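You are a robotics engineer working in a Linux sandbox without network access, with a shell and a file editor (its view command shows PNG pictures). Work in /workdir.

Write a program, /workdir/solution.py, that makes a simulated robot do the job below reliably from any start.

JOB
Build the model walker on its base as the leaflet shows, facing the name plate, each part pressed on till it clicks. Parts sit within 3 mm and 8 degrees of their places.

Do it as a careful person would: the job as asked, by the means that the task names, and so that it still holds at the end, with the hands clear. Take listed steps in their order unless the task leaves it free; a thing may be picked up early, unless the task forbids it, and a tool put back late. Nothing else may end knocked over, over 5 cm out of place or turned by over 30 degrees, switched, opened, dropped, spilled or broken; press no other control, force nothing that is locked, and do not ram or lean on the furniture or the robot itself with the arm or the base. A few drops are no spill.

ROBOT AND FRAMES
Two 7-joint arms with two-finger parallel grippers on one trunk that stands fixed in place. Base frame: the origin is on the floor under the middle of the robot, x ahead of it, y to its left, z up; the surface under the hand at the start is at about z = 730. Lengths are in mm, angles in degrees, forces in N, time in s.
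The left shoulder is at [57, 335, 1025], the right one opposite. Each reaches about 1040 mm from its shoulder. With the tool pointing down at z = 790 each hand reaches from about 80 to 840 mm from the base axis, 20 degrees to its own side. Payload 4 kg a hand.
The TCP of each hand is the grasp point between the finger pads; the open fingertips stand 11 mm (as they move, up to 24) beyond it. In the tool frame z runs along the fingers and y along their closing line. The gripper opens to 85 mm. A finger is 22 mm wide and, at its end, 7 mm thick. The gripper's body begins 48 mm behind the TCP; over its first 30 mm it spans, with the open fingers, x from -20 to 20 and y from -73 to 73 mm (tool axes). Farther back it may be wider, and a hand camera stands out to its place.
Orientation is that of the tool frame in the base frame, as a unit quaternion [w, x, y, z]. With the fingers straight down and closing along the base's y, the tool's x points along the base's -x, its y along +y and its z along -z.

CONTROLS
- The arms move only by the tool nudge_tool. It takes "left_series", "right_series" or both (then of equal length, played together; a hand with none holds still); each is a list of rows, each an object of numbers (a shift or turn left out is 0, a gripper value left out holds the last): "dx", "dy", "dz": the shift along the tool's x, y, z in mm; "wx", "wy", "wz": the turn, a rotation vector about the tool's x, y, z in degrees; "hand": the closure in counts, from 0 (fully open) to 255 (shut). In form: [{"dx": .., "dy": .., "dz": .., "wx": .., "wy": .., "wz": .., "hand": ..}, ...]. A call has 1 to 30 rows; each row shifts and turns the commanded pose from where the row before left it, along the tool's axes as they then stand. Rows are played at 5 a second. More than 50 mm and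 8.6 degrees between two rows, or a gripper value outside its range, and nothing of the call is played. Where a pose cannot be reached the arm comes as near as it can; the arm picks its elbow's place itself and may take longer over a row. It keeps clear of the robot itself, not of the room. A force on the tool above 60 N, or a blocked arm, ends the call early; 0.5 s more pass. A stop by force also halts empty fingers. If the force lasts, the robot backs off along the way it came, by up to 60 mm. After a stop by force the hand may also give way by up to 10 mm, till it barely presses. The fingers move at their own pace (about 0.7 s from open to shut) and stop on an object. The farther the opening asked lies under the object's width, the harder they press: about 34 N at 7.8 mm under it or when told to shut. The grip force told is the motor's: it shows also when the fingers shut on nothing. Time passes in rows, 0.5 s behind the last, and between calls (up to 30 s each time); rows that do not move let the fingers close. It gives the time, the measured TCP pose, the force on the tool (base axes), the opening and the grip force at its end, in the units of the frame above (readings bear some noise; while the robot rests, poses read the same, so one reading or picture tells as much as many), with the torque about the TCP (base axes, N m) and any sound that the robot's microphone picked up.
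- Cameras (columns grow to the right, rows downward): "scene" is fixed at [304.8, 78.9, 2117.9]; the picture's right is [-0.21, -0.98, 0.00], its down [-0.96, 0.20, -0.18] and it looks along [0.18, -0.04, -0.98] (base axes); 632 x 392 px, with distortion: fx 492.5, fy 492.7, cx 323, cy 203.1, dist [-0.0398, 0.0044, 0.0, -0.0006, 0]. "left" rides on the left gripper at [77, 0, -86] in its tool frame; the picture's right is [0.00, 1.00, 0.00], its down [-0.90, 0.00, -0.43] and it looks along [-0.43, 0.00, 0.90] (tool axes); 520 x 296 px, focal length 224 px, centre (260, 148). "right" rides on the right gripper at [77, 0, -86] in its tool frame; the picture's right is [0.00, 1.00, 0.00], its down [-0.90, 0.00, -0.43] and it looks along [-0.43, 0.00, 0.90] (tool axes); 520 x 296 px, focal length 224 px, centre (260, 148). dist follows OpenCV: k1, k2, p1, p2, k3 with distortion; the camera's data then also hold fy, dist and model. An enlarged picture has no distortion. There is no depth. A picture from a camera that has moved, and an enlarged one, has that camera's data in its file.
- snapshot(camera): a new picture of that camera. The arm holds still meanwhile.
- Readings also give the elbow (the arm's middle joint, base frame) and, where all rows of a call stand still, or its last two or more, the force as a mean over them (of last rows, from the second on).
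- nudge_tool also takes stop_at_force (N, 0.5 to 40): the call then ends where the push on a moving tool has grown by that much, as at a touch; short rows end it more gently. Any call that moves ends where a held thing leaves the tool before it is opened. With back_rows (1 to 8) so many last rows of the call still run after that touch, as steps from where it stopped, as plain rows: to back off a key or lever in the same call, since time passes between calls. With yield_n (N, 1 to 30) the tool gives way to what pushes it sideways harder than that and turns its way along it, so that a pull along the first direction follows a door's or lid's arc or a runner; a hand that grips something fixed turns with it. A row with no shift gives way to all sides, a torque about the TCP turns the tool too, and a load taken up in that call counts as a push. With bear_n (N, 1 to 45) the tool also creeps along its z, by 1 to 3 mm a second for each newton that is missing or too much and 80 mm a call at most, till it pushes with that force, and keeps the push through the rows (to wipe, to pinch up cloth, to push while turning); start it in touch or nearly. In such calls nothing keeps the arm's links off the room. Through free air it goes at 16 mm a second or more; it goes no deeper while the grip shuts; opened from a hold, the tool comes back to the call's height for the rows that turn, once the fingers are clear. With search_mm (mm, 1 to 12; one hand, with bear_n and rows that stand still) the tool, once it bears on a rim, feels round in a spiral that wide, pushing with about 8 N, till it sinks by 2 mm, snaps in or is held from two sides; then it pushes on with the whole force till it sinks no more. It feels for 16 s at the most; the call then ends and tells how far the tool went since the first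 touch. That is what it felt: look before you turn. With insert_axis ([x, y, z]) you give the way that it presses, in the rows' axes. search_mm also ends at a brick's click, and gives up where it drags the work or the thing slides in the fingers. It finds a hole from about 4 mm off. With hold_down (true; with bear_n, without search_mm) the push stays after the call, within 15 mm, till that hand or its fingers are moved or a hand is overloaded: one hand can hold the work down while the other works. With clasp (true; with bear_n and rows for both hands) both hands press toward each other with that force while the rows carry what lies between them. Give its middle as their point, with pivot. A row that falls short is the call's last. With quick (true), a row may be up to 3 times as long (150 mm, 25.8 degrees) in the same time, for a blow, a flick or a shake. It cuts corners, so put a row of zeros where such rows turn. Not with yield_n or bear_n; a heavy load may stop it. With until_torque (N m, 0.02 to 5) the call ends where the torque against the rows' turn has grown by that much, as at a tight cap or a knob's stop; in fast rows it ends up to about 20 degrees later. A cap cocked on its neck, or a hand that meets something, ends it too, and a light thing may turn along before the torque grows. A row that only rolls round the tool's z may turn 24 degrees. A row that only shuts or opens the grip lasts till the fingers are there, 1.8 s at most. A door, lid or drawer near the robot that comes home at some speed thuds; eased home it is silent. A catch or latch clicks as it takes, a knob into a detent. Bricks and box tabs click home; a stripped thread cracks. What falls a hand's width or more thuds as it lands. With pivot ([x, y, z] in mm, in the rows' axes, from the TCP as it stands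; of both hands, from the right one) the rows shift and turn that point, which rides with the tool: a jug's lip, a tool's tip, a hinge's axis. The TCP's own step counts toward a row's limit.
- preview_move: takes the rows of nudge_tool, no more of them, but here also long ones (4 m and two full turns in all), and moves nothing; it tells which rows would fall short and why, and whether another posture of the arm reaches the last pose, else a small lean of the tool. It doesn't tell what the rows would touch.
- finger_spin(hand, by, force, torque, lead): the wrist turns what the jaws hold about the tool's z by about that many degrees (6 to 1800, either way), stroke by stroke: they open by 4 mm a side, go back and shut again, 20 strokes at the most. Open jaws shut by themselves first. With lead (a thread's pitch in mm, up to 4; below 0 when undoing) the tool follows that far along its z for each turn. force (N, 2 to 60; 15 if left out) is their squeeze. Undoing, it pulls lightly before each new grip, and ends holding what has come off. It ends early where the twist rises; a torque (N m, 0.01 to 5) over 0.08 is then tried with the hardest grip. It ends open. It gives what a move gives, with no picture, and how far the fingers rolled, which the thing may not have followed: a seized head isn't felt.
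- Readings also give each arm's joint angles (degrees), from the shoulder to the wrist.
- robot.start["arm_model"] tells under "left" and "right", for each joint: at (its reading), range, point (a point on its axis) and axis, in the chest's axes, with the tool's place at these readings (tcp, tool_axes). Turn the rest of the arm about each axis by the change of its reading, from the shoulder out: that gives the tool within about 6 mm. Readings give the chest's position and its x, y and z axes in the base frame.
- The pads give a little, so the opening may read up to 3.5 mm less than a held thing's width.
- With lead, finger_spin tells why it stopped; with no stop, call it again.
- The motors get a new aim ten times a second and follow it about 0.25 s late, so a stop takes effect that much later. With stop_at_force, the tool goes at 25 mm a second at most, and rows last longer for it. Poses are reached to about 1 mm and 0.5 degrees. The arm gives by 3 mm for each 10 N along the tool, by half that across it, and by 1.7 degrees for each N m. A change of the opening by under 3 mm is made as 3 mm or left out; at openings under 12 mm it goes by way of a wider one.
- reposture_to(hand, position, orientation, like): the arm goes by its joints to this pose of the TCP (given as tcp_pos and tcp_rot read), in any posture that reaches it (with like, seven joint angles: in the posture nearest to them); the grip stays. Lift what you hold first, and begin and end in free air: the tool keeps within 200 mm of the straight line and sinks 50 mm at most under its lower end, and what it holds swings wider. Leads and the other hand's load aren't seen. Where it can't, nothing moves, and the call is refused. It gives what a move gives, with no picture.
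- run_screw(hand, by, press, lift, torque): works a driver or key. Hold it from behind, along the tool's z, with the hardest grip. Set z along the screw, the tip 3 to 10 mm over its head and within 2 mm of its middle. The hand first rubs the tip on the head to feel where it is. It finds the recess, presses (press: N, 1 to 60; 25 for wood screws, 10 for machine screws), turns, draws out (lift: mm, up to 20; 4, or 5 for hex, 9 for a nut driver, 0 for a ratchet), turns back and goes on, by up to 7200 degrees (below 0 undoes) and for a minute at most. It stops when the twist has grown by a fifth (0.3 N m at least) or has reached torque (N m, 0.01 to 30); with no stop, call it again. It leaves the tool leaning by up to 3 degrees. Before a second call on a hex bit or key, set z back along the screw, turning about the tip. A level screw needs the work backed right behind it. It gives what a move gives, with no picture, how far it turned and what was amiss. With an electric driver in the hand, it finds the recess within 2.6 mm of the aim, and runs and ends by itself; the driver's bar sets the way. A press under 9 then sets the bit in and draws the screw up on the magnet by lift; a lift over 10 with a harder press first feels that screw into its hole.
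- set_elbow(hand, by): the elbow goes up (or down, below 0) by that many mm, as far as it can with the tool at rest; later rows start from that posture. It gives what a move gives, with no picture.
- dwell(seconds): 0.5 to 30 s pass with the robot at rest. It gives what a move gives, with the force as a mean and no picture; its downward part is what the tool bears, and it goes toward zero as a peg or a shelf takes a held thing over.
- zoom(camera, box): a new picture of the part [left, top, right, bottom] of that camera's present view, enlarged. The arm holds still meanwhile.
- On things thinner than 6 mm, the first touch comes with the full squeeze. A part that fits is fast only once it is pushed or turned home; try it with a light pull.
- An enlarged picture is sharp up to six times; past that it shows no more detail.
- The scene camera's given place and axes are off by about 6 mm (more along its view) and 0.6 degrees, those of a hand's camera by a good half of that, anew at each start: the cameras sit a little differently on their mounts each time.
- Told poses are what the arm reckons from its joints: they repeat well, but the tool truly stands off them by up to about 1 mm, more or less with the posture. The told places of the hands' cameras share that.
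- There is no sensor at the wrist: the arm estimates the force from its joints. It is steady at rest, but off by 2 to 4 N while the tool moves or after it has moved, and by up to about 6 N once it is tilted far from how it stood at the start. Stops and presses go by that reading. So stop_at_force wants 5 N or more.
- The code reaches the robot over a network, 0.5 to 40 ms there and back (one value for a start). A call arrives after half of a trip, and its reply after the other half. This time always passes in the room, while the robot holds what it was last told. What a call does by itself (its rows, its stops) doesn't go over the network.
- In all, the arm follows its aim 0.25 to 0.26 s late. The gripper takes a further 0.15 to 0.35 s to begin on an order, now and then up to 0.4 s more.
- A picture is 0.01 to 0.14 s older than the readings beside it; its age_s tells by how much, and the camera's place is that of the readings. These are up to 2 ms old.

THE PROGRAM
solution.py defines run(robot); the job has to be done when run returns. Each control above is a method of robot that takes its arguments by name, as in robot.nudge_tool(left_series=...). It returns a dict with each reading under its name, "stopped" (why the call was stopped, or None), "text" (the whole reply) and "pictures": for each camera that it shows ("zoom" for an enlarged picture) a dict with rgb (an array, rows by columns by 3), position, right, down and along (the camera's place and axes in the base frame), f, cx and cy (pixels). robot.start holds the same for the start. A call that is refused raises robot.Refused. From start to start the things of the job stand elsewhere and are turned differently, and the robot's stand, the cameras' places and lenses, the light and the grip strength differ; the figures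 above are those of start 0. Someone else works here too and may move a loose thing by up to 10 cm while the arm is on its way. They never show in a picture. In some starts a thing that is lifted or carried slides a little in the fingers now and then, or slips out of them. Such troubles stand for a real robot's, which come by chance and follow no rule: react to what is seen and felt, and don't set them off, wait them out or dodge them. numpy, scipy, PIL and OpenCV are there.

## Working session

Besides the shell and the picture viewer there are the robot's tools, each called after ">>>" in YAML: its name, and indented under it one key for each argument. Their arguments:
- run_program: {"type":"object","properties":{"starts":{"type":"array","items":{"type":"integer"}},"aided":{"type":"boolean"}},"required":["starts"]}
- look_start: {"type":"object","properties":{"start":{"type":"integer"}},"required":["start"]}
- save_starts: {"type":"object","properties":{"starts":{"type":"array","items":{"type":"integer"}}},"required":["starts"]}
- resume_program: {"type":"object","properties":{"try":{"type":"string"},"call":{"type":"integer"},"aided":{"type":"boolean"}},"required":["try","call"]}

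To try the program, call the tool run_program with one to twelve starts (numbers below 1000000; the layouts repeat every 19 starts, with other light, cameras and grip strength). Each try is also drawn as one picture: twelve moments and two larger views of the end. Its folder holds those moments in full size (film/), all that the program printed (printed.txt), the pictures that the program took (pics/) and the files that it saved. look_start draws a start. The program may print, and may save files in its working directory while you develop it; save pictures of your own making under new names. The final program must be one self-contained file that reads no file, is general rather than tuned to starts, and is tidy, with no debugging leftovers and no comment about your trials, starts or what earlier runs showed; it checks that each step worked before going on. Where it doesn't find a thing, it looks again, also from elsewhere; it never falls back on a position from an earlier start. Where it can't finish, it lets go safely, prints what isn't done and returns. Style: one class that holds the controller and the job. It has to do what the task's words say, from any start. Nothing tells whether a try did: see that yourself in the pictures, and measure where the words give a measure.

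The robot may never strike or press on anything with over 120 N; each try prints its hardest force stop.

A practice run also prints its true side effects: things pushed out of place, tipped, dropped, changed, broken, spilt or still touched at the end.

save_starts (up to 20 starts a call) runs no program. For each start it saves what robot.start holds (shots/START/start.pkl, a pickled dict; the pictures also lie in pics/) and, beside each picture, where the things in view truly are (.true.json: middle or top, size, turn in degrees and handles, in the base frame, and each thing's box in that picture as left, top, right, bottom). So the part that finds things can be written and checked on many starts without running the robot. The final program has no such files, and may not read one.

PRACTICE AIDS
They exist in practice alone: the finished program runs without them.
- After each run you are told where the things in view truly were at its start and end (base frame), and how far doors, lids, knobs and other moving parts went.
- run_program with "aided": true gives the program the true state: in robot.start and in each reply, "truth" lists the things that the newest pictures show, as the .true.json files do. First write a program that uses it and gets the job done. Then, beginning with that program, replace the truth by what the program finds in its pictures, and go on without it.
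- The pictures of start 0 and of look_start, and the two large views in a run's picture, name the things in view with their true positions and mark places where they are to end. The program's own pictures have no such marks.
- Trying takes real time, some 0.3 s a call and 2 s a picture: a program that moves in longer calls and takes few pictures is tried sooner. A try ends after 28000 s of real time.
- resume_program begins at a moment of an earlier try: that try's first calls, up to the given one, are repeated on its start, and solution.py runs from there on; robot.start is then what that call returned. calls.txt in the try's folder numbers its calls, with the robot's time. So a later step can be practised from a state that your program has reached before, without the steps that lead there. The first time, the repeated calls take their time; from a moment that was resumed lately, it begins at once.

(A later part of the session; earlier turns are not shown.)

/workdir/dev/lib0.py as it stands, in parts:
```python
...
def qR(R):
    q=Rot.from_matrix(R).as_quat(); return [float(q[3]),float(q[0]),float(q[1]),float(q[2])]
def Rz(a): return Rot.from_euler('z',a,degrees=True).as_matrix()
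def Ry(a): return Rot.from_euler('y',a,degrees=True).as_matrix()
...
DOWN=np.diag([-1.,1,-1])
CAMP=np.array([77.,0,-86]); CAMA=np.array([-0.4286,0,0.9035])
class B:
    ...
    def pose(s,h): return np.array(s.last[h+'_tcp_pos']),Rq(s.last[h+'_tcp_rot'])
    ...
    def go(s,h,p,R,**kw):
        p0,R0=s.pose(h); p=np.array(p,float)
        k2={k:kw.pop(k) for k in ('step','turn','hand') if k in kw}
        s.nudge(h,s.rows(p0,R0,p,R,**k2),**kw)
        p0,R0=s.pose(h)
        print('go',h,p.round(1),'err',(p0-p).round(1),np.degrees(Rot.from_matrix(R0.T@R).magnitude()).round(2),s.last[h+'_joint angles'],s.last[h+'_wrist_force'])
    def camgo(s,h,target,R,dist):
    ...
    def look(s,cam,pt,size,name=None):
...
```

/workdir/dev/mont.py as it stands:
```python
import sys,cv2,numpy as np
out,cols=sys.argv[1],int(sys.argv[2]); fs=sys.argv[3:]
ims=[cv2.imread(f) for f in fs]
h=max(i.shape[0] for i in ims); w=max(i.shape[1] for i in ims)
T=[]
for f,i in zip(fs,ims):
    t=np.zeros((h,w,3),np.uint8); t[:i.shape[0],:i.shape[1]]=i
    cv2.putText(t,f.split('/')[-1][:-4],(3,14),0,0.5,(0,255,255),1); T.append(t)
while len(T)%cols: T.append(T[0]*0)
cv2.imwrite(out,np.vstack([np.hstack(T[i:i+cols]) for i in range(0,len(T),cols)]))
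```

```bash
cd /workdir; R=runs/004_start0; cut -c1-150 $R/printed.txt | awk '{print}' | head -50; for k in base bent straight hip torso claw lamp head wide; do python3 dev/mont.py /tmp/m_$k.png 3 $R/${k}_?.png; done
```

```text
go left [ 450.  520. 1050.] err [ 0.9 -0.6  0. ] 0.11 [-69.5, 41.3, -84.9, 83.1, 41.2, 91.9, 168.0] [-0.2, -2.1, 0.2]
go right [600. -50. 960.] err [-12.3 -19.   11. ] 3.26 [18.7, 64.9, -28.2, 17.4, 15.7, 117.5, 149.7] [-2.6, 0.9, -1.5]
go right [611.2 145.  871.4] err [ -23.5 -196.8   90.6] 3.25 [22.2, 65.6, -10.7, 15.2, 0.0, 117.4, 151.8] [-0.4, 0.2, -0.9]
go right [741.2 111.  870.4] err [-152.  -160.9   89.7] 3.25 [22.3, 66.2, -10.7, 14.2, 0.0, 117.7, 151.7] [-0.1, 1.5, -1.0]
go right [ 758.2 -121.   870.4] err [-163.    66.5   84.1] 3.71 [22.0, 66.8, -10.4, 13.7, 0.3, 117.3, 152.4] [-0.1, 0.1, -2.1]
go right [842.2 -10.  872.4] err [-244.7  -43.7   80.6] 3.82 [22.2, 68.0, -10.3, 11.2, 0.3, 118.5, 152.5] [-1.2, 0.1, -1.4]
go right [620.2   4.  885.4] err [-21.6 -52.1  60.2] 4.05 [22.3, 68.3, -10.5, 11.9, 0.1, 117.2, 152.3] [-0.1, 0.0, -0.6]
go right [588.2 -95.  875.4] err [-0.7 -0.5  0. ] 0.28 [17.0, 65.6, -11.2, 32.7, 0.9, 104.1, 156.5] [-0.4, 1.5, -1.8]
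go right [466.2 152.  872.4] err [ 1.7  0.1 -0.5] 0.37 [40.8, 74.1, -14.1, 13.9, -3.2, 109.0, 132.7] [-1.2, 1.5, -1.4]
go right [709.2 -14.  870.4] err [-200.1  136.8   -0.6] 1.3 [39.2, 81.0, -119.7, 1.6, 102.8, 115.8, 134.2] [-1.5, 0.9, -2.0]
go right [600. -50. 960.] err [-1.   0.6  0.3] 0.27 [-1.9, 65.8, -93.7, 78.7, 86.0, 94.0, 102.5] [0.6, 0.9, 1.5]
go right [493.5 145.  876.8] err [ 0.8 -1.  -1.4] 0.41 [25.7, 72.4, -84.3, 71.2, 91.3, 92.7, 84.7] [1.0, -0.9, -0.1]
go right [623.5 111.  875.8] err [-1.5  1.2 -0.5] 0.42 [21.8, 74.9, -83.5, 53.5, 92.9, 88.9, 105.3] [1.2, -2.0, -0.8]
go right [ 640.5 -121.   875.8] err [ 0.8 -1.5 -0.4] 0.26 [-12.1, 72.7, -89.4, 85.2, 91.4, 85.0, 106.1] [-0.3, -0.7, 0.6]
go right [724.5 -10.  877.8] err [ 1.  -0.3  0.5] 0.36 [8.6, 75.7, -85.1, 50.5, 92.5, 85.1, 121.3] [0.2, -0.4, 0.4]
go right [502.5   4.  890.8] err [-0.3  0.3 -0.5] 0.12 [5.3, 68.3, -89.5, 93.8, 87.8, 91.2, 81.1] [1.2, -0.8, -0.4]
go right [470.5 -95.  880.8] err [-0.1  1.  -0. ] 0.22 [-8.5, 67.2, -93.8, 111.6, 86.4, 89.7, 76.2] [0.1, -0.5, -0.9]
go right [348.5 152.  877.8] err [-1.   0.2 -1.2] 0.22 [33.4, 68.5, -83.9, 85.9, 85.4, 95.0, 62.8] [-1.0, -1.4, -0.2]
go right [591.5 -14.  875.8] err [ 1.2 -0.4  0.7] 0.3 [1.9, 71.3, -86.7, 82.4, 90.4, 87.0, 96.0] [-0.1, 1.0, -0.2]
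go right [600. -50. 960.] err [-1.1  0.1  1.1] 0.53 [-11.8, 72.5, -103.8, 78.4, 79.0, 86.8, 169.5] [-0.2, 0.4, -1.4]
go right [538.3  67.5 876.8] err [-0.1 -0.4 -0.7] 0.38 [1.4, 77.3, -95.8, 84.1, 87.0, 79.7, 152.8] [0.6, 1.5, -0.1]
go right [668.3  33.5 875.8] err [-11.1   1.8  -1.3] 0.42 [2.2, 83.2, -103.1, 61.6, 91.4, 85.4, 175.5] [1.6, 1.9, 1.2]
go right [ 685.3 -198.5  875.8] err [-26.7 220.6  -1.3] 0.47 [0.9, 85.2, -107.1, 63.6, 94.9, 87.9, 175.2] [0.1, -0.6, -1.7]
go right [769.3 -87.5 877.8] err [-108.9  108.2   -3.3] 0.47 [0.6, 84.6, -105.7, 63.2, 93.6, 86.9, 175.5] [-0.4, 0.2, -0.8]
go right [547.3 -73.5 890.8] err [ 0.4 -0.1 -0.4] 0.55 [-15.8, 83.9, -109.6, 96.1, 89.2, 90.3, 158.2] [-0.4, 0.7, 0.2]
go right [ 515.3 -172.5  880.8] err [-0.8 -0.5  0.2] 0.37 [-30.0, 86.6, -113.0, 108.0, 86.0, 92.0, 161.1] [0.0, 0.6, -0.4]
go right [393.3  74.5 877.8] err [0.  0.8 0.2] 0.4 [6.8, 79.5, -103.7, 104.8, 91.5, 88.6, 127.1] [-1.0, -0.4, 1.5]
go right [636.3 -91.5 875.8] err [ 1.  -1.4  0.4] 0.41 [-14.9, 85.3, -107.4, 78.8, 90.0, 88.7, 175.3] [0.1, 1.6, -0.2]
go right [600. -50. 960.] err [ 36.9 -42.2 -84.2] 50.34 [-14.7, 86.0, -108.4, 79.1, 91.0, 89.5, 175.6] [1.6, 1.3, -0.4]
go right [605.1  84.4 890.3] err [  31.7 -176.7  -14.2] 50.49 [-14.9, 85.5, -107.6, 79.2, 90.4, 88.8, 175.5] [0.8, 1.5, -1.1]
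go right [735.1  50.4 889.3] err [ -98.4 -142.5  -13.5] 50.34 [-14.9, 85.5, -107.6, 79.2, 90.4, 88.8, 175.5] [0.8, 1.4, -1.2]
go right [ 752.1 -181.6  889.3] err [-115.4   89.5  -13.5] 50.34 [-14.9, 85.5, -107.6, 79.2, 90.4, 88.8, 175.5] [0.7, 1.5, -1.1]
go right [836.1 -70.6 891.3] err [-199.4  -21.5  -15.4] 50.34 [-14.9, 85.5, -107.6, 79.2, 90.4, 88.8, 175.5] [0.8, 1.5, -1.1]
go right [614.1 -56.6 904.3] err [ 22.6 -35.5 -28.5] 50.34 [-14.9, 85.5, -107.6, 79.2, 90.4, 88.8, 175.5] [0.7, 1.4, -1.1]
go right [ 582.1 -155.6  894.3] err [ 54.6  63.5 -18.5] 50.34 [-14.9, 85.5, -107.6, 79.2, 90.4, 88.8, 175.5] [0.8, 1.4, -1.1]
go right [460.1  91.4 891.3] err [ 174.7 -182.   -15.5] 50.49 [-14.8, 85.4, -107.5, 79.5, 90.3, 88.7, 175.2] [1.7, 1.1, -0.9]
go right [703.1 -74.6 889.3] err [-68.2 -16.1 -13.5] 50.34 [-14.8, 85.4, -107.6, 79.5, 90.3, 88.7, 175.2] [1.6, 1.2, -0.8]
go right [600. -50. 960.] err [ 25.1 -33.1 -68.7] 31.7 [-8.3, 82.2, -107.3, 71.8, 89.0, 97.5, 175.4] [0.2, 0.7, -0.3]
go right [593.7 163.5 872.6] err [  27.  -207.5   14.6] 26.56 [1.8, 84.9, -112.8, 62.7, 96.7, 106.6, 175.3] [0.6, 0.1, 1.4]
go right [723.7 129.5 871.6] err [-102.2 -173.2   15.9] 26.56 [1.1, 83.3, -109.4, 62.6, 93.6, 104.2, 175.3] [-0.5, -0.5, 0.4]
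go right [ 740.7 -102.5  871.6] err [-119.2   58.9   15.8] 26.56 [1.2, 83.3, -109.5, 62.5, 93.7, 104.3, 175.3] [-0.4, -0.6, 0.4]
go right [824.7   8.5 873.6] err [-203.2  -52.1   13.7] 26.56 [1.2, 83.3, -109.5, 62.5, 93.7, 104.3, 175.3] [-0.4, -0.4, 0.4]
go right [602.7  22.5 886.6] err [ 19.2 -65.2   0.8] 25.83 [1.5, 82.2, -107.3, 61.2, 91.6, 103.4, 175.4] [0.6, 0.4, 0.1]
go right [570.7 -76.5 876.6] err [47.6 30.9 10. ] 24.34 [1.7, 81.4, -105.4, 60.5, 90.1, 103.7, 175.5] [1.6, 1.7, -0.4]
go right [448.7 170.5 873.6] err [ 27.9 -40.    0.8] 4.66 [40.4, 80.3, -97.1, 23.4, 91.8, 117.5, 175.1] [-0.4, 1.6, -1.7]
go right [691.7   4.5 871.6] err [-207.7  119.7    2.1] 4.71 [39.4, 80.3, -96.8, 23.7, 91.6, 117.3, 175.8] [0.1, 0.9, -1.0]
go right [600. -50. 960.] err [ 0.  -1.2  0.1] 0.47 [12.2, 59.6, -71.0, 59.9, 72.3, 99.1, 64.1] [-0.3, 1.7, -0.6]
go right [525.5 213.5 876.8] err [  5.2 -27.2   7.4] 0.32 [55.2, 78.4, -60.6, 2.7, 79.5, 105.4, 77.1] [1.7, -1.2, -0.6]
go right [655.5 179.5 875.8] err [-120.4    5.7    7.2] 0.56 [55.5, 78.8, -60.4, 1.2, 79.6, 105.1, 78.3] [0.3, -1.8, -1.1]
go right [672.5 -52.5 875.8] err [-1.  -0.1  0.4] 0.35 [14.3, 68.9, -65.4, 49.3, 76.8, 92.4, 71.9] [-0.5, -1.7, -0.1]
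```

View /tmp/m_base.png

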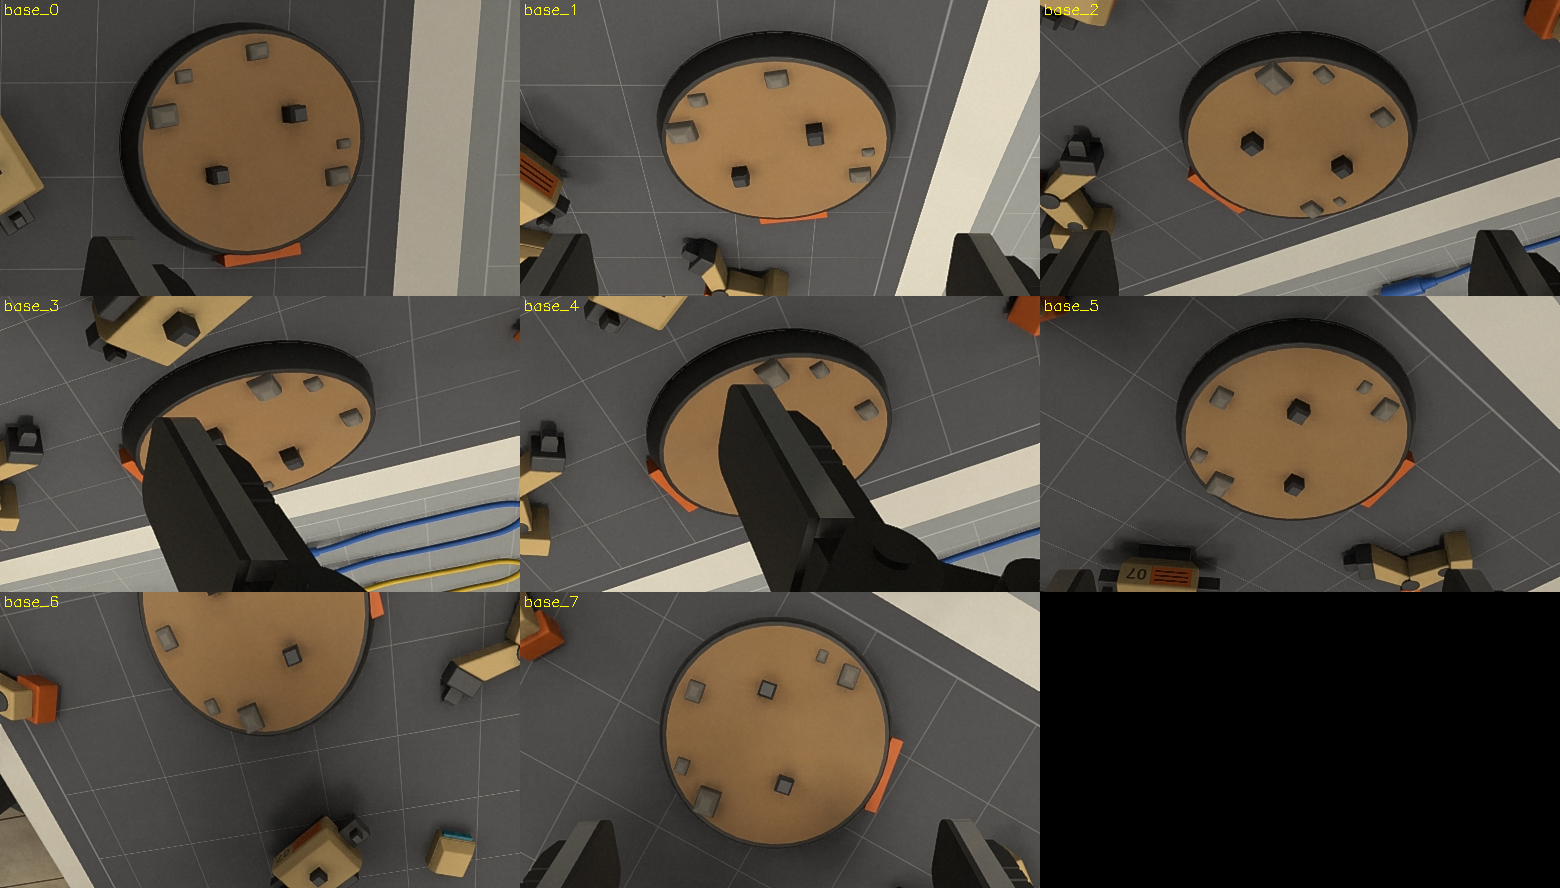

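View /tmp/m_bent.png

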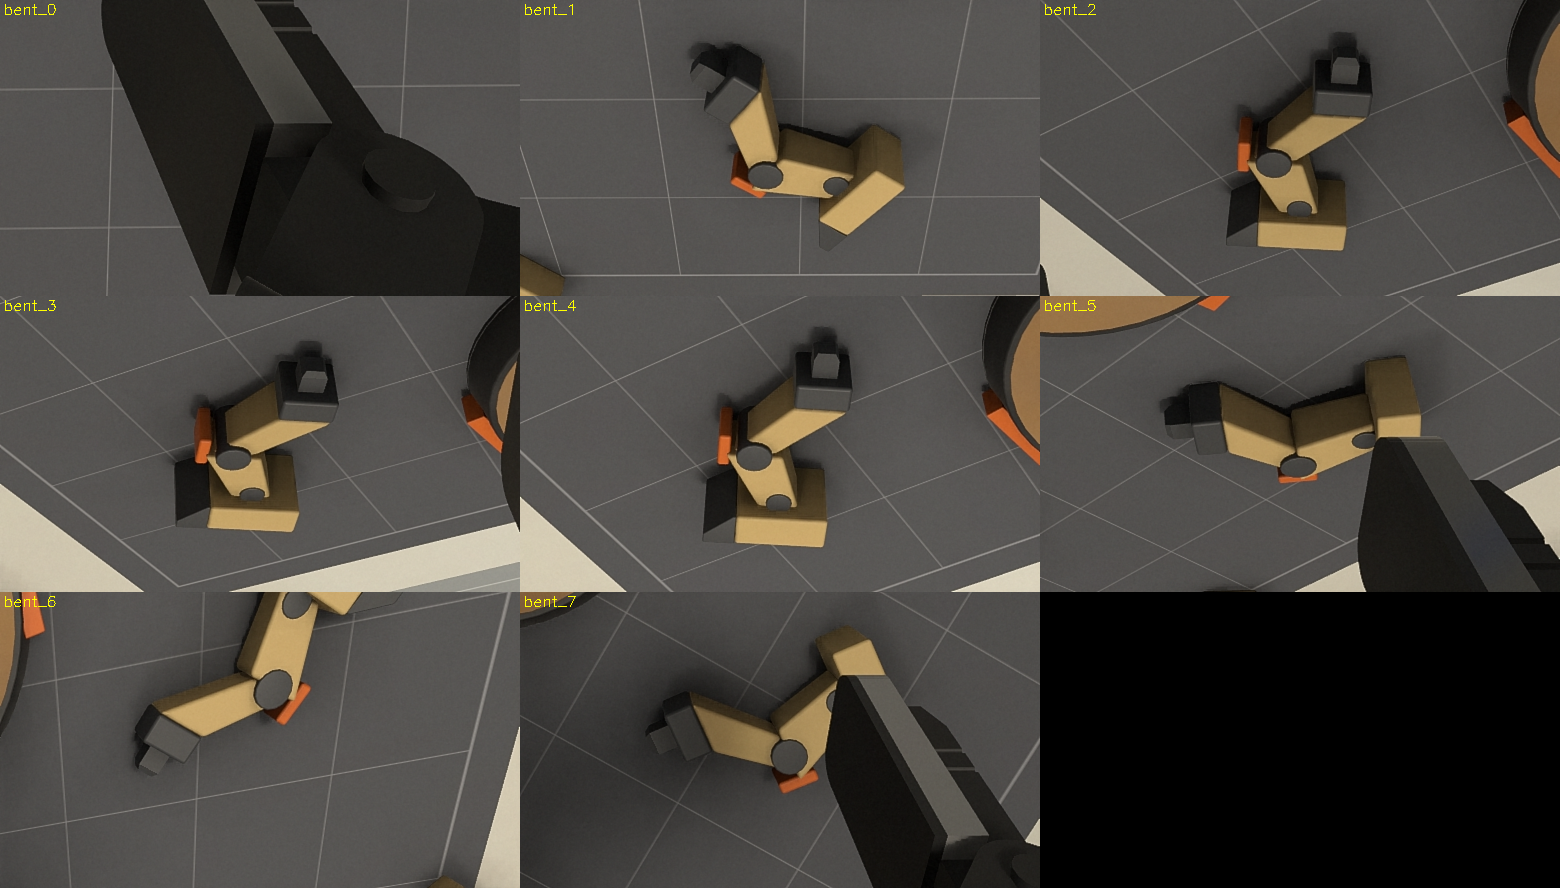

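View /tmp/m_torso.png

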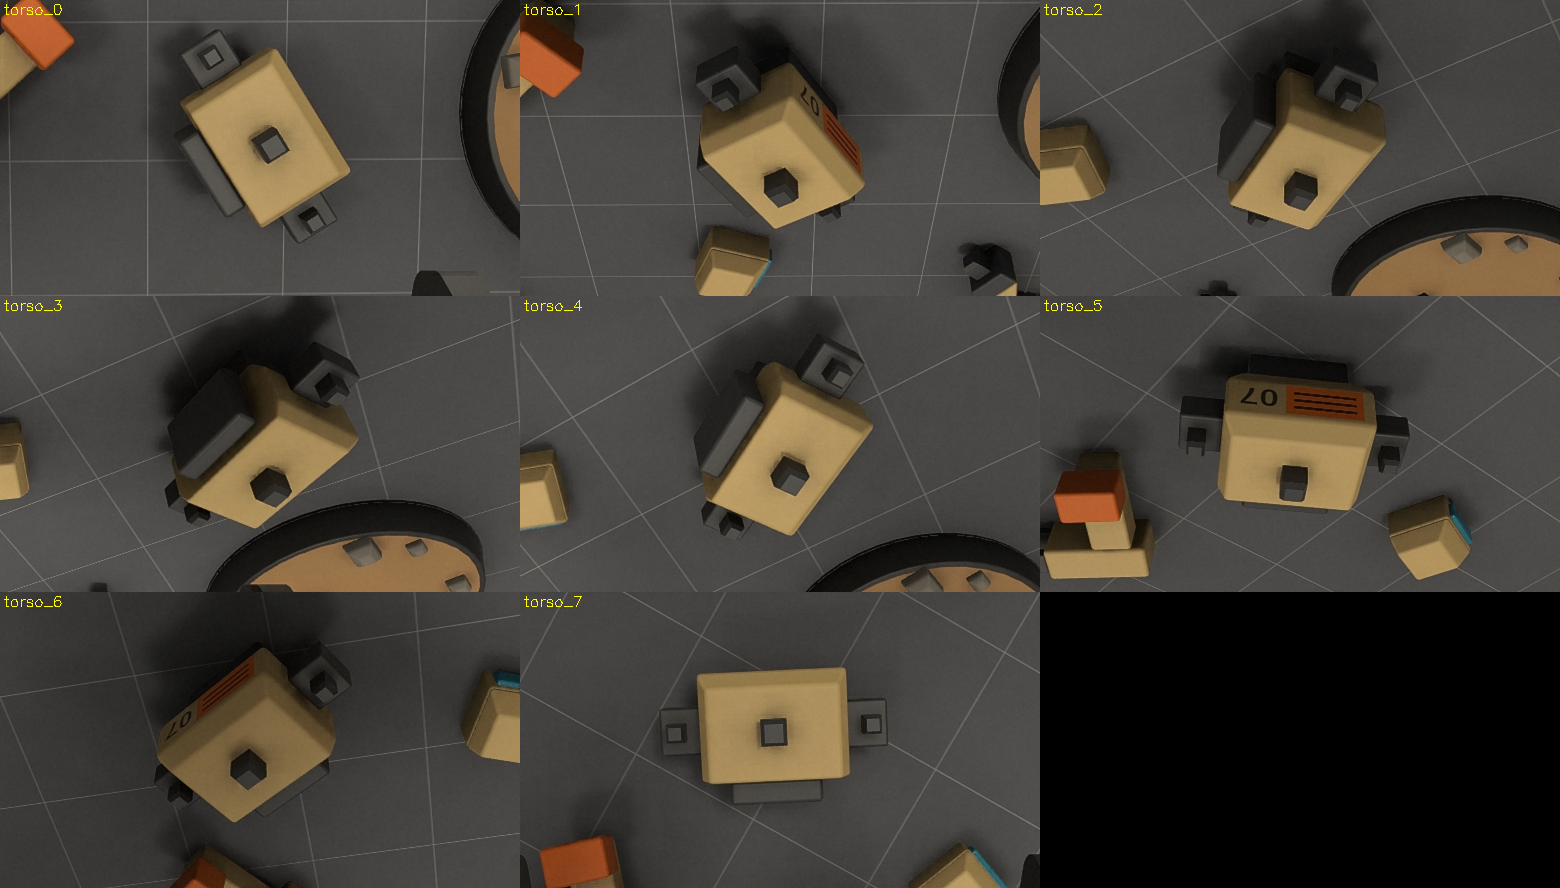

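View /tmp/m_claw.png

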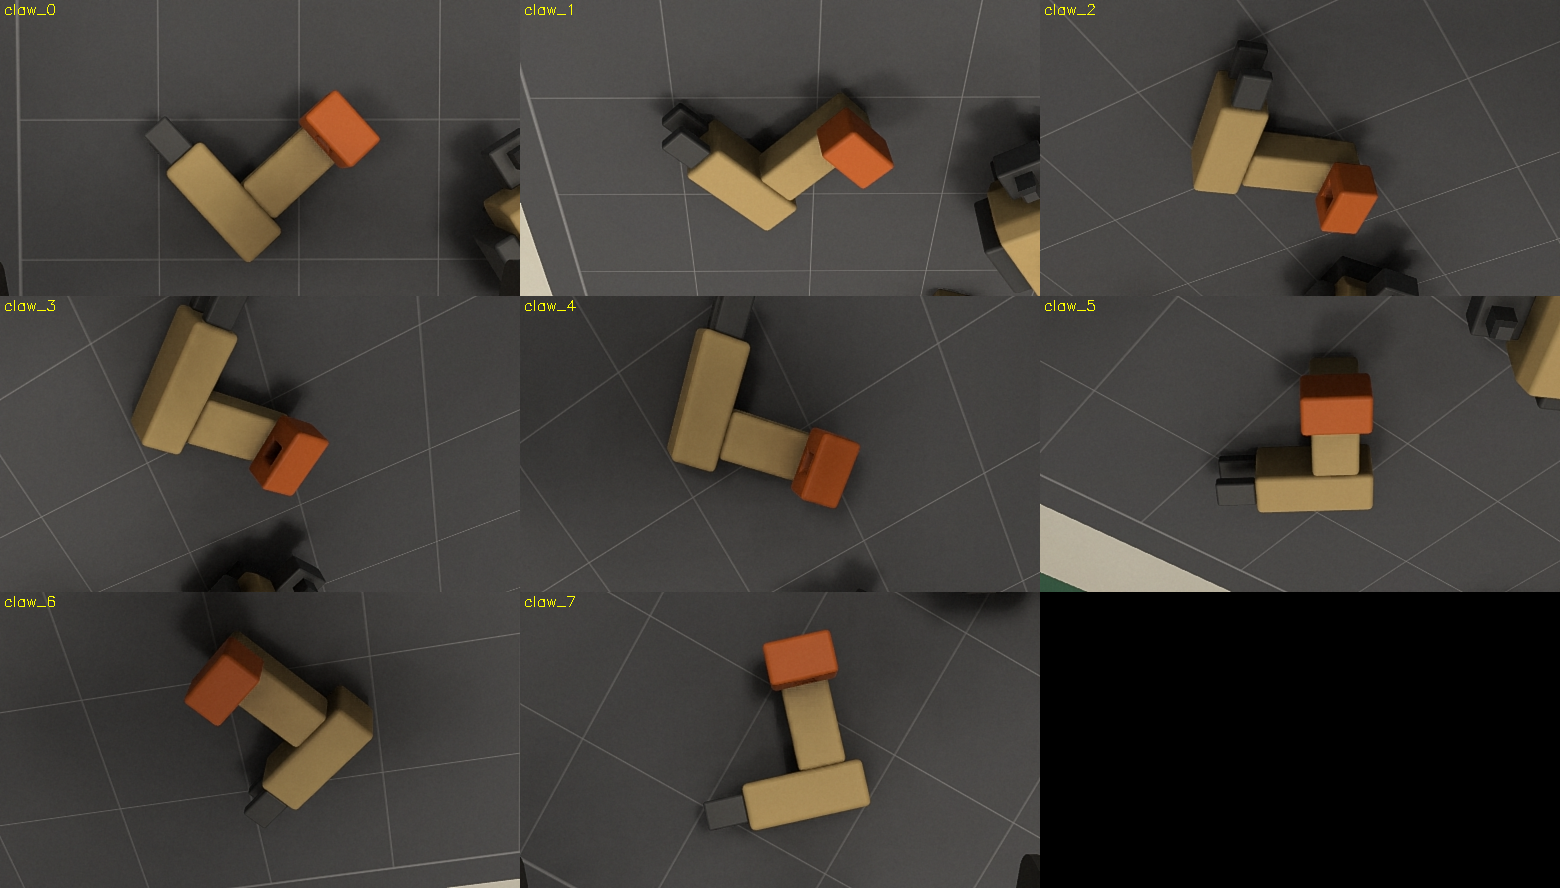

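View /tmp/m_lamp.png

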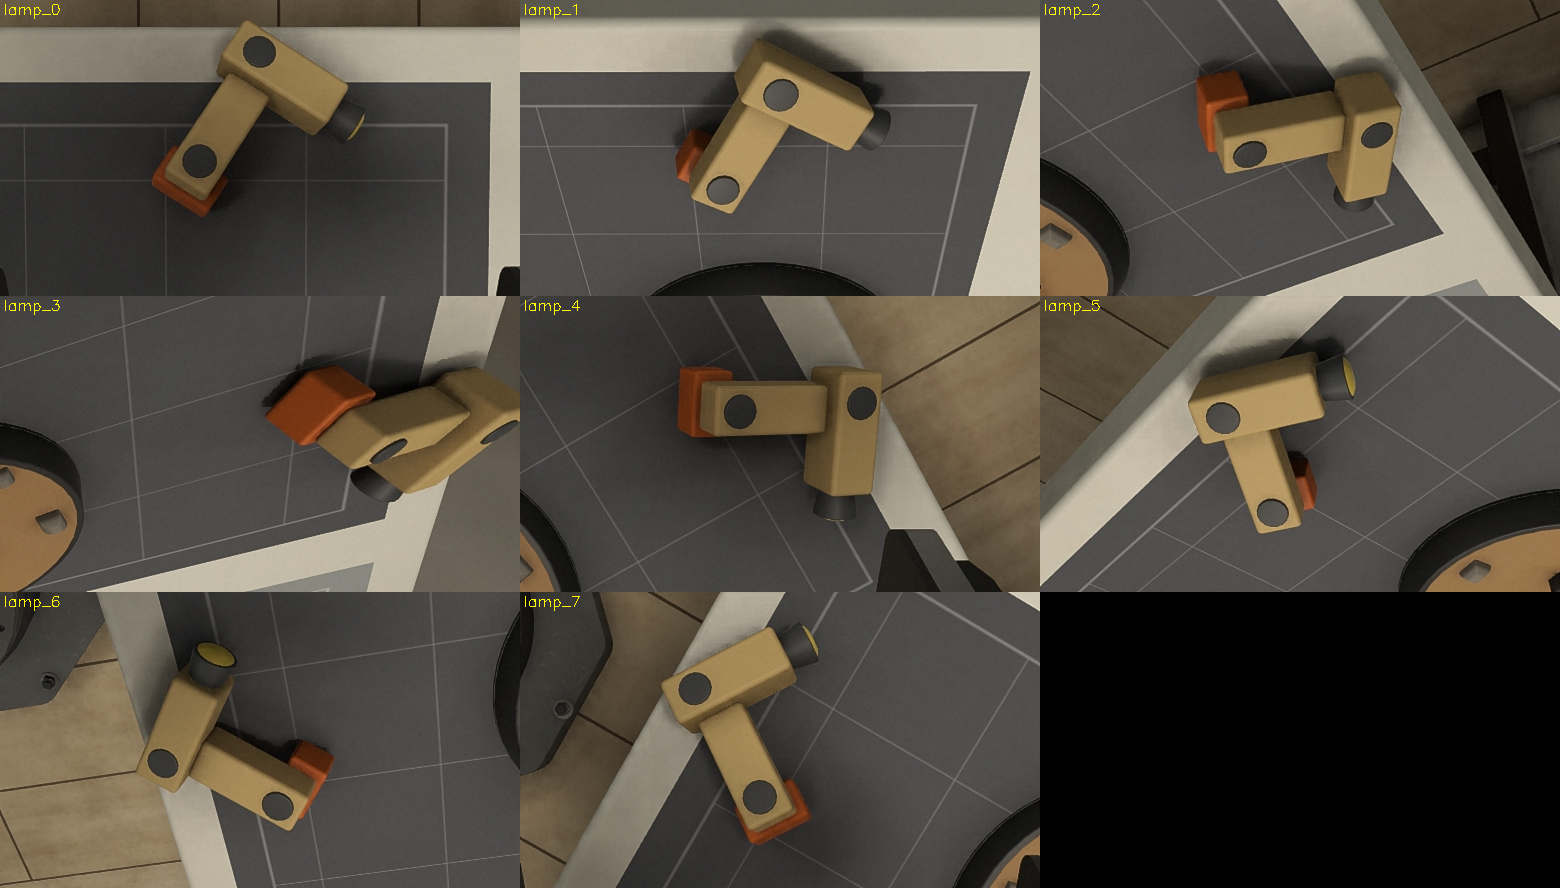

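```bash
cd /workdir; R=runs/004_start0; python3 dev/mont.py /tmp/m.png 3 $R/straight_[01257].png $R/hip_[157].png $R/head_[1567].png
```

```text
(no output)
```

View /tmp/m.png

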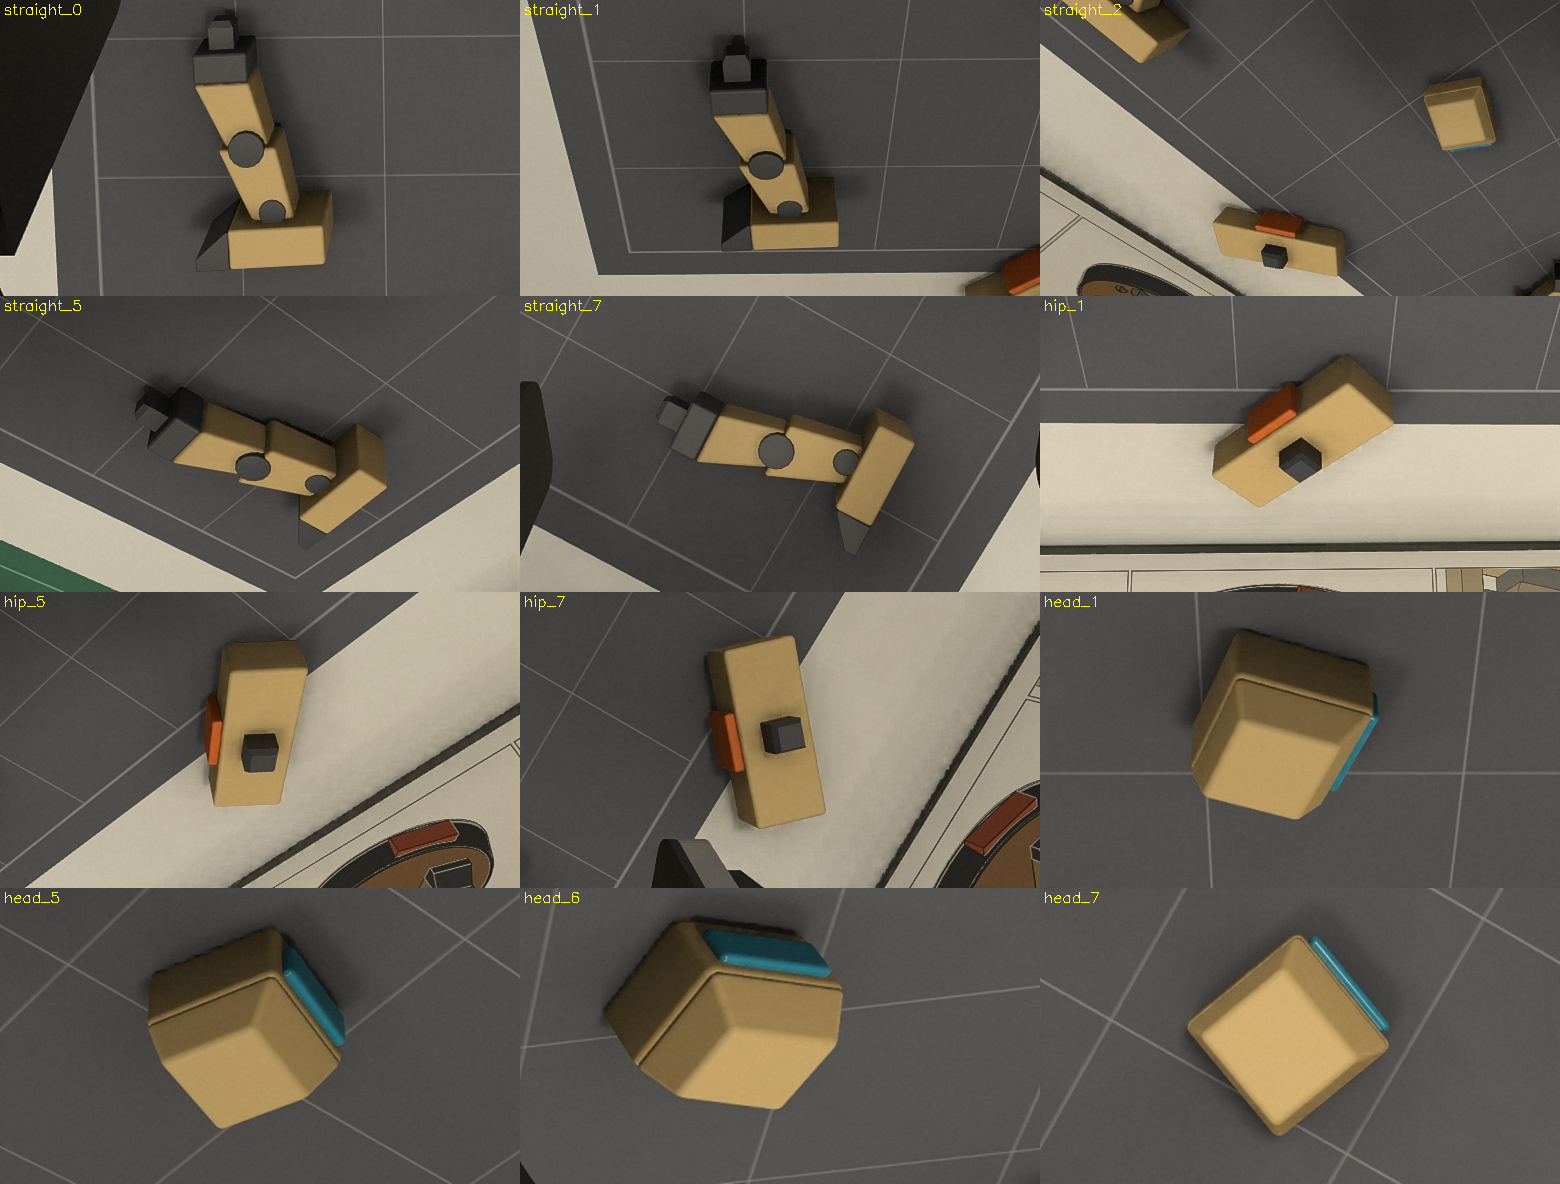

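```bash
cd /workdir; cat > /tmp/k.py <<'E'
import pickle,numpy as np
from scipy.spatial.transform import Rotation as Rot
np.set_printoptions(precision=3,suppress=True)
for s in (0,5):
  d=pickle.load(open(f'shots/{s}/start.pkl','rb'))
  for h in ('left','right'):
    m=d['arm_model'][h]; P=np.array(m['point']);A=np.array(m['axis']);A/=np.linalg.norm(A,axis=1)[:,None]; t=np.array(m['tcp']);T=np.array(m['tool_axes']).T
    for j in range(7):
        R=Rot.from_rotvec(-A[j]*m['at'][j],degrees=True).as_matrix(); o=P[j].copy()
        P[j+1:]=(P[j+1:]-o)@R.T+o; A[j+1:]=A[j+1:]@R.T; t=R@(t-o)+o; T=R@T
    print(h);print(np.c_[P,A]);print(t,T)
E
python3 /tmp/k.py
```

```text
left
[[  60.     330.    -128.4      0.       0.      -1.   ]
 [  60.018  335.353   -0.       0.       1.       0.   ]
 [  59.984  341.722  210.422   -0.      -0.       1.   ]
 [  59.92   335.414  420.729    0.       1.      -0.   ]
 [  59.848  329.052  629.166   -0.       0.       1.   ]
 [  59.817  328.867  735.075    0.       1.      -0.   ]
 [  59.75   328.646  902.574   -0.       0.       1.   ]]
[  59.759  328.638 1044.575] [[-1. -0. -0.]
 [ 0. -1.  0.]
 [-0.  0.  1.]]
right
[[  60.    -330.    -128.4      0.       0.       1.   ]
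 [  60.052 -335.413    0.      -0.       1.       0.   ]
 [  59.979 -341.716  210.355   -0.       0.      -1.   ]
 [  60.023 -335.417  420.739   -0.       1.       0.   ]
 [  60.05  -328.987  629.15    -0.       0.      -1.   ]
 [  60.061 -328.865  735.044   -0.       1.       0.   ]
 [  60.083 -328.686  902.544   -0.       0.      -1.   ]]
[  60.092 -328.729 1044.544] [[-1.  0.  0.]
 [-0. -1. -0.]
 [ 0. -0.  1.]]
left
[[  60.     330.    -128.4      0.       0.      -1.   ]
 [  59.944  335.366    0.      -0.       1.       0.   ]
 [  60.032  341.712  210.423    0.      -0.       1.   ]
 [  59.977  335.305  420.774    0.       1.       0.   ]
 [  60.015  328.894  629.242    0.      -0.       1.   ]
 [  60.022  328.78   735.139   -0.       1.       0.   ]
 [  59.983  328.589  902.639    0.      -0.       1.   ]]
[  59.966  328.548 1044.639] [[-1.  0.  0.]
 [-0. -1. -0.]
 [ 0. -0.  1.]]
right
[[  60.    -330.    -128.4      0.       0.       1.   ]
 [  60.032 -335.36    -0.      -0.       1.       0.   ]
 [  59.983 -341.759  210.307    0.      -0.      -1.   ]
 [  59.955 -335.399  420.75    -0.       1.       0.   ]
 [  60.006 -328.986  629.209   -0.       0.      -1.   ]
 [  60.025 -328.88   735.156   -0.       1.       0.   ]
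 [  60.033 -328.693  902.556    0.       0.      -1.   ]]
[  60.037 -328.652 1044.657] [[-1.  0. -0.]
 [-0. -1. -0.]
 [-0. -0.  1.]]
```

```bash
cd /workdir; cat > dev/kin0.py <<'E'
SIGN={'left':np.array([-1,1,1,1,1,1,1.]),'right':np.array([1,1,-1,1,-1,1,-1.])}
LIM=np.array([[-175,175],[-126,126],[-175,175],[2,145],[-175,175],[-117,117],[-175,175.]])
def rz(a):
    c,s=np.cos(a),np.sin(a); R=np.zeros(np.shape(a)+(3,3)); R[...,0,0]=c;R[...,0,1]=-s;R[...,1,0]=s;R[...,1,1]=c;R[...,2,2]=1; return R
def ry(a):
    c,s=np.cos(a),np.sin(a); R=np.zeros(np.shape(a)+(3,3)); R[...,0,0]=c;R[...,0,2]=s;R[...,2,0]=-s;R[...,2,2]=c;R[...,1,1]=1; return R
def fk(h,q):
    sg=1 if h=='left' else -1
    a=np.radians(q*SIGN[h])
    steps=[[0,5.4*sg,128.4],[0,6.4*sg,210.4],[0,-6.4*sg,210.4],[0,-6.4*sg,208.4],[0,-.2*sg,105.9],[0,-.2*sg,167.5],[0,0,142.]]
    p=np.zeros(a.shape[:-1]+(3,))+[60,330*sg,896.4]; R=np.eye(3); P=[]
    for j in range(7):
        P.append(p); R=R@(ry if j%2 else rz)(a[...,j]); p=p+R@np.array(steps[j])
    return p,R*[-1,-1,1],np.stack(P,-2)
def ik(h,p,R,n=36):
    sg=1 if h=='left' else -1
    S=np.array([60,330*sg,1024.8]); W=p-R[:,2]*309.5; L1,L2=420.8,314.3
    psi=np.radians(np.linspace(-150,150,n)); Wt=np.tile(W,(n,1))
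    for it in range(4):
        d=Wt-S; D=np.linalg.norm(d,axis=1)[:,None]; u=d/D
        ok=D[:,0]<L1+L2-0.5; D=np.minimum(D,L1+L2-.5)
        up=np.array([0,0,1.])-u*u[:,2:]; up/=np.linalg.norm(up,axis=1)[:,None]; sd=np.cross(u,up)*-sg
        al=(L1**2-L2**2+D**2)/2/D; E=u*al+np.sqrt(np.maximum(L1**2-al**2,0))*(up*np.cos(psi)[:,None]+sd*np.sin(psi)[:,None])
        q1=np.arctan2(E[:,1],E[:,0]); q2=np.arccos(E[:,2]/L1); R2=rz(q1)@ry(q2)
        f=np.einsum('nji,nj->ni',R2,u*D-E); q3=np.arctan2(f[:,1],f[:,0]); q4=np.arccos(np.clip(f[:,2]/L2,-1,1))
        M=np.swapaxes(R2@rz(q3)@ry(q4),1,2)@(R*[-1,-1,1])
        q=np.degrees(np.stack([q1,q2,q3,q4,np.arctan2(M[:,1,2],M[:,0,2]),np.arccos(np.clip(M[:,2,2],-1,1)),np.arctan2(M[:,2,1],-M[:,2,0])],1))
        Wt=Wt+(p-fk(h,q*SIGN[h])[0])
    q2=q.copy(); q2[:,4]+=180;q2[:,5]*=-1;q2[:,6]+=180
    q=(np.vstack([q,q2])*SIGN[h]+180)%360-180; ok=np.r_[ok,ok]
    mg=np.minimum(q-LIM[:,0],LIM[:,1]-q).min(1)
    return q[ok],mg[ok],np.degrees(np.r_[psi,psi])[ok]
HANDPTS=np.array([[x,y,z] for x in(-11,11) for y,z in((50,12),(-50,12),(73,-48),(-73,-48))]+[[100,y,z] for y in(-22,22) for z in(-80,-110)]+[[x,y,z] for x in(-45,45) for y in(-45,45) for z in(-150,-300)],float)
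def safe(p,R):
    P=HANDPTS@R.T+p
    return (P[:,2]>790).all() and (P[:,0]<850+0.3*(P[:,2]-730)).all() and ((P[:,1]<300)|(P[:,2]>900)).all()
def best(h,p,R,q0):
    q,mg,psi=ik(h,p,R)
    if not len(q): return None
    el=fk(h,q)[2][:,3]
    c=np.abs(q-q0).sum(1)*0.1+np.abs(psi-35)*0.3+np.maximum(0,25-mg)*2+(mg<4)*1e4+(el[:,2]<900)*1e4
    i=c.argmin()
    return q[i] if c[i]<1e4 else None
def rep(b,h,p,R):
    q=best(h,p,R,np.array(b.last[h+'_joint angles']))
    if q is None: return False
    try: b.last=b.r.reposture_to(hand=h,position=[float(x) for x in p],orientation=qR(R),like=[float(x) for x in q])
    except b.r.Refused as e:
        print('refused',e); return False
    print('rep',h,round(b.last['time_s'],1),(b.pose(h)[0]-p).round(1),(np.array(b.last[h+'_joint angles'])-q).round(0),b.last['stopped'])
    return True
E
cat > /tmp/t.py <<'E'
exec(open('dev/lib0.py').read()); exec(open('dev/kin0.py').read())
d=pickle.load(open('shots/3/start.pkl','rb'))
for h in('left','right'):
    q=np.array(d[h+'_joint angles']); p,R,P=fk(h,q); print(p,d[h+'_tcp_pos'],P[3],d[h+'_elbow'],R.round(3))
    qq,mg,psi=ik(h,p,R); i=np.abs(qq-q).sum(1).argmin(); print(q,qq[i].round(1),psi[i],np.abs(fk(h,qq)[0]-p).max())
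E
python3 /tmp/t.py; python3 - <<'E'
import cv2
a=cv2.imread('/tmp/m1.png'); cv2.imwrite('/tmp/m.png',cv2.resize(a[:1176],None,fx=.8,fy=.8,interpolation=cv2.INTER_AREA))
E
```

```text
[ 481.27666238  252.4391494  1028.04079233] [481.3, 252.5, 1027.8] [ 227.23120845  427.42449031 1398.58829925] [227.1, 426.9, 1398.0] [[-1.    -0.001  0.001]
 [-0.001  1.     0.001]
 [-0.001  0.001 -1.   ]]
[-27.7  28.1 -59.2  87.5  24.5  78.3 146.4] [-27.9  28.3 -59.7  87.5  24.8  78.4 146.1] 29.999999999999996 0.799973985298152
[ 500.62364235 -211.82804479  989.70870591] [501.0, -211.4, 989.7] [ 260.30722701 -393.77512724 1389.44024164] [261.1, -393.9, 1388.9] [[-1.     0.001  0.001]
 [ 0.001  1.     0.001]
 [-0.001  0.001 -1.   ]]
[-15.6  30.6 -48.5  87.2  23.5  72.8 144. ] [-18.1  32.5 -53.8  87.1  26.7  74.  141.2] 29.999999999999996 0.7985781849460523
```

View /tmp/m.png

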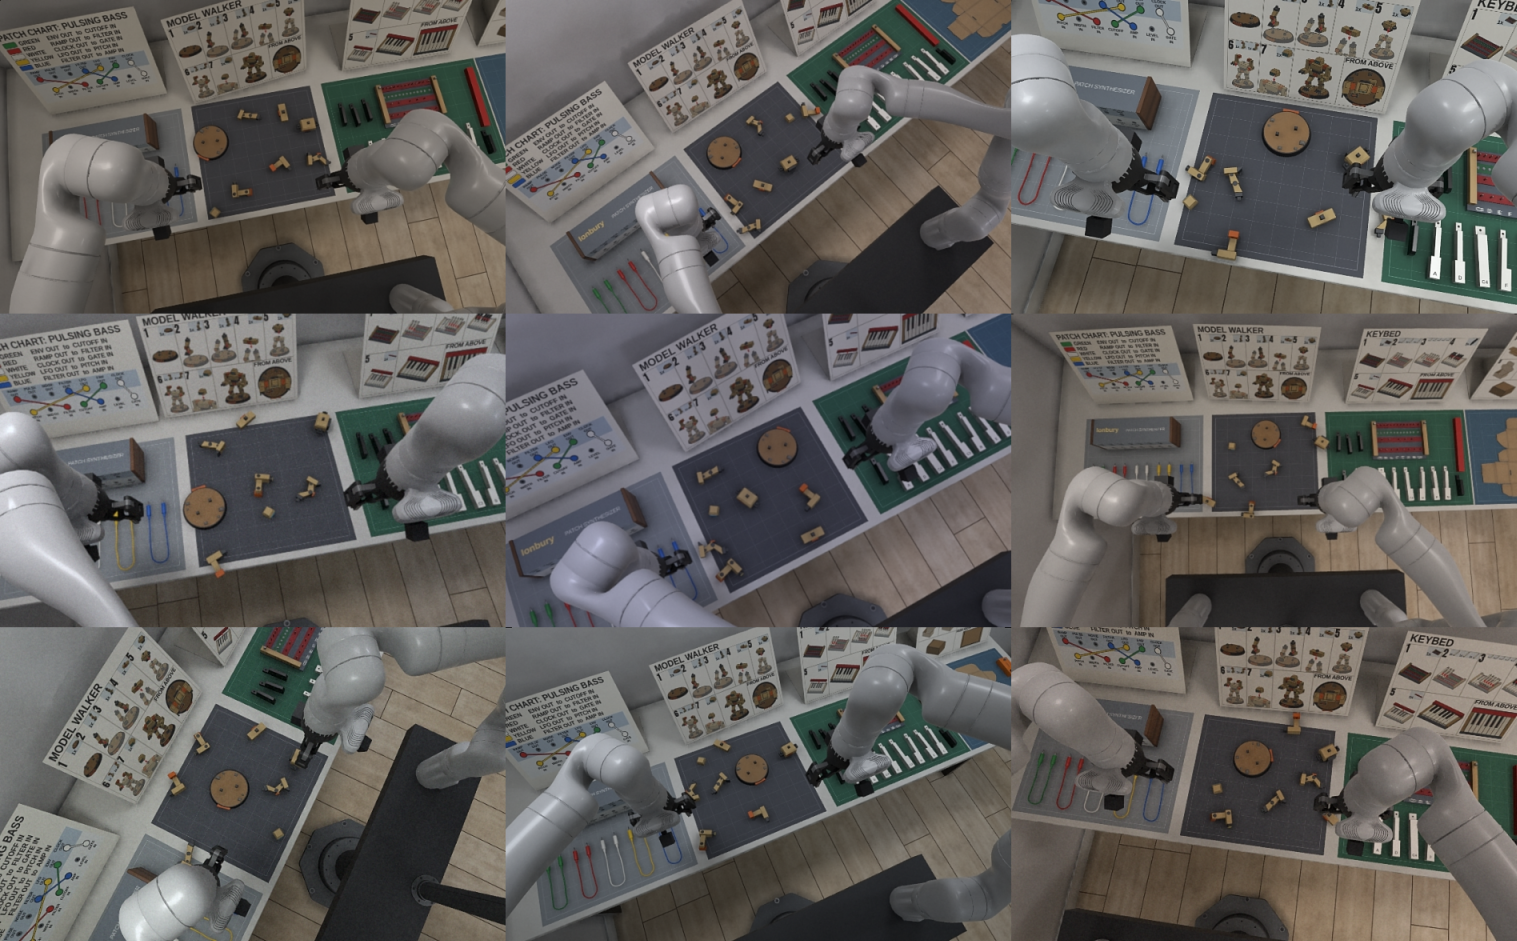

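```bash
cd /workdir; cat > dev/e3.py <<'E'
def run(robot):
    b=B(robot)
    T={t['name']:t for t in robot.start['truth']}
    b.go('left',[380,560,1050],DOWN)
    names=['model base','bent model leg','straight model leg','model hip block','model torso','claw arm','lamp arm','model head']
    keys=['base','bent','straight','hip','torso','claw','lamp','head']
    for n,k in zip(names,keys):
        c=np.array(T[n]['centre']); vi=0
        for az,el in [(a,32) for a in range(0,360,45)]+[(a+20,62) for a in range(0,360,90)]+[(0,89),(180,89)]:
            done=False
            for dist in (190,220,260):
                for roll in (0,180,90,-90,45,-45,135,-135):
                    d=Rz(az)@np.array([np.cos(np.radians(el)),0,-np.sin(np.radians(el))])
                    # tool so that ray (18 deg off tool z) is d
                    R=Rz(az)@Ry(el-90)@DOWN@Rz(roll)@Ry(16)
                    p=c-d*dist-R@CAMP
                    if safe(p,R) and best('right',p,R,np.zeros(7)) is not None:
                        p0,R0=b.pose('right')
                        b.go('right',p0+[0,0,0]-R0[:,2]*20+[0,0,60],R0)
                        if rep(b,'right',p+[0,0,70],R):
                            b.go('right',p,R); robot.dwell(seconds=0.5)
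                            b.last=robot.dwell(seconds=0.5)
                            b.look('right',c,250 if k=='base' else 80 if k=='head' else 150,f'{k}_{vi:02d}'); vi+=1; done=True
                        break
                if done: break
E
cat dev/lib0.py dev/kin0.py dev/e3.py > solution.py
```

```text
(no output)
```

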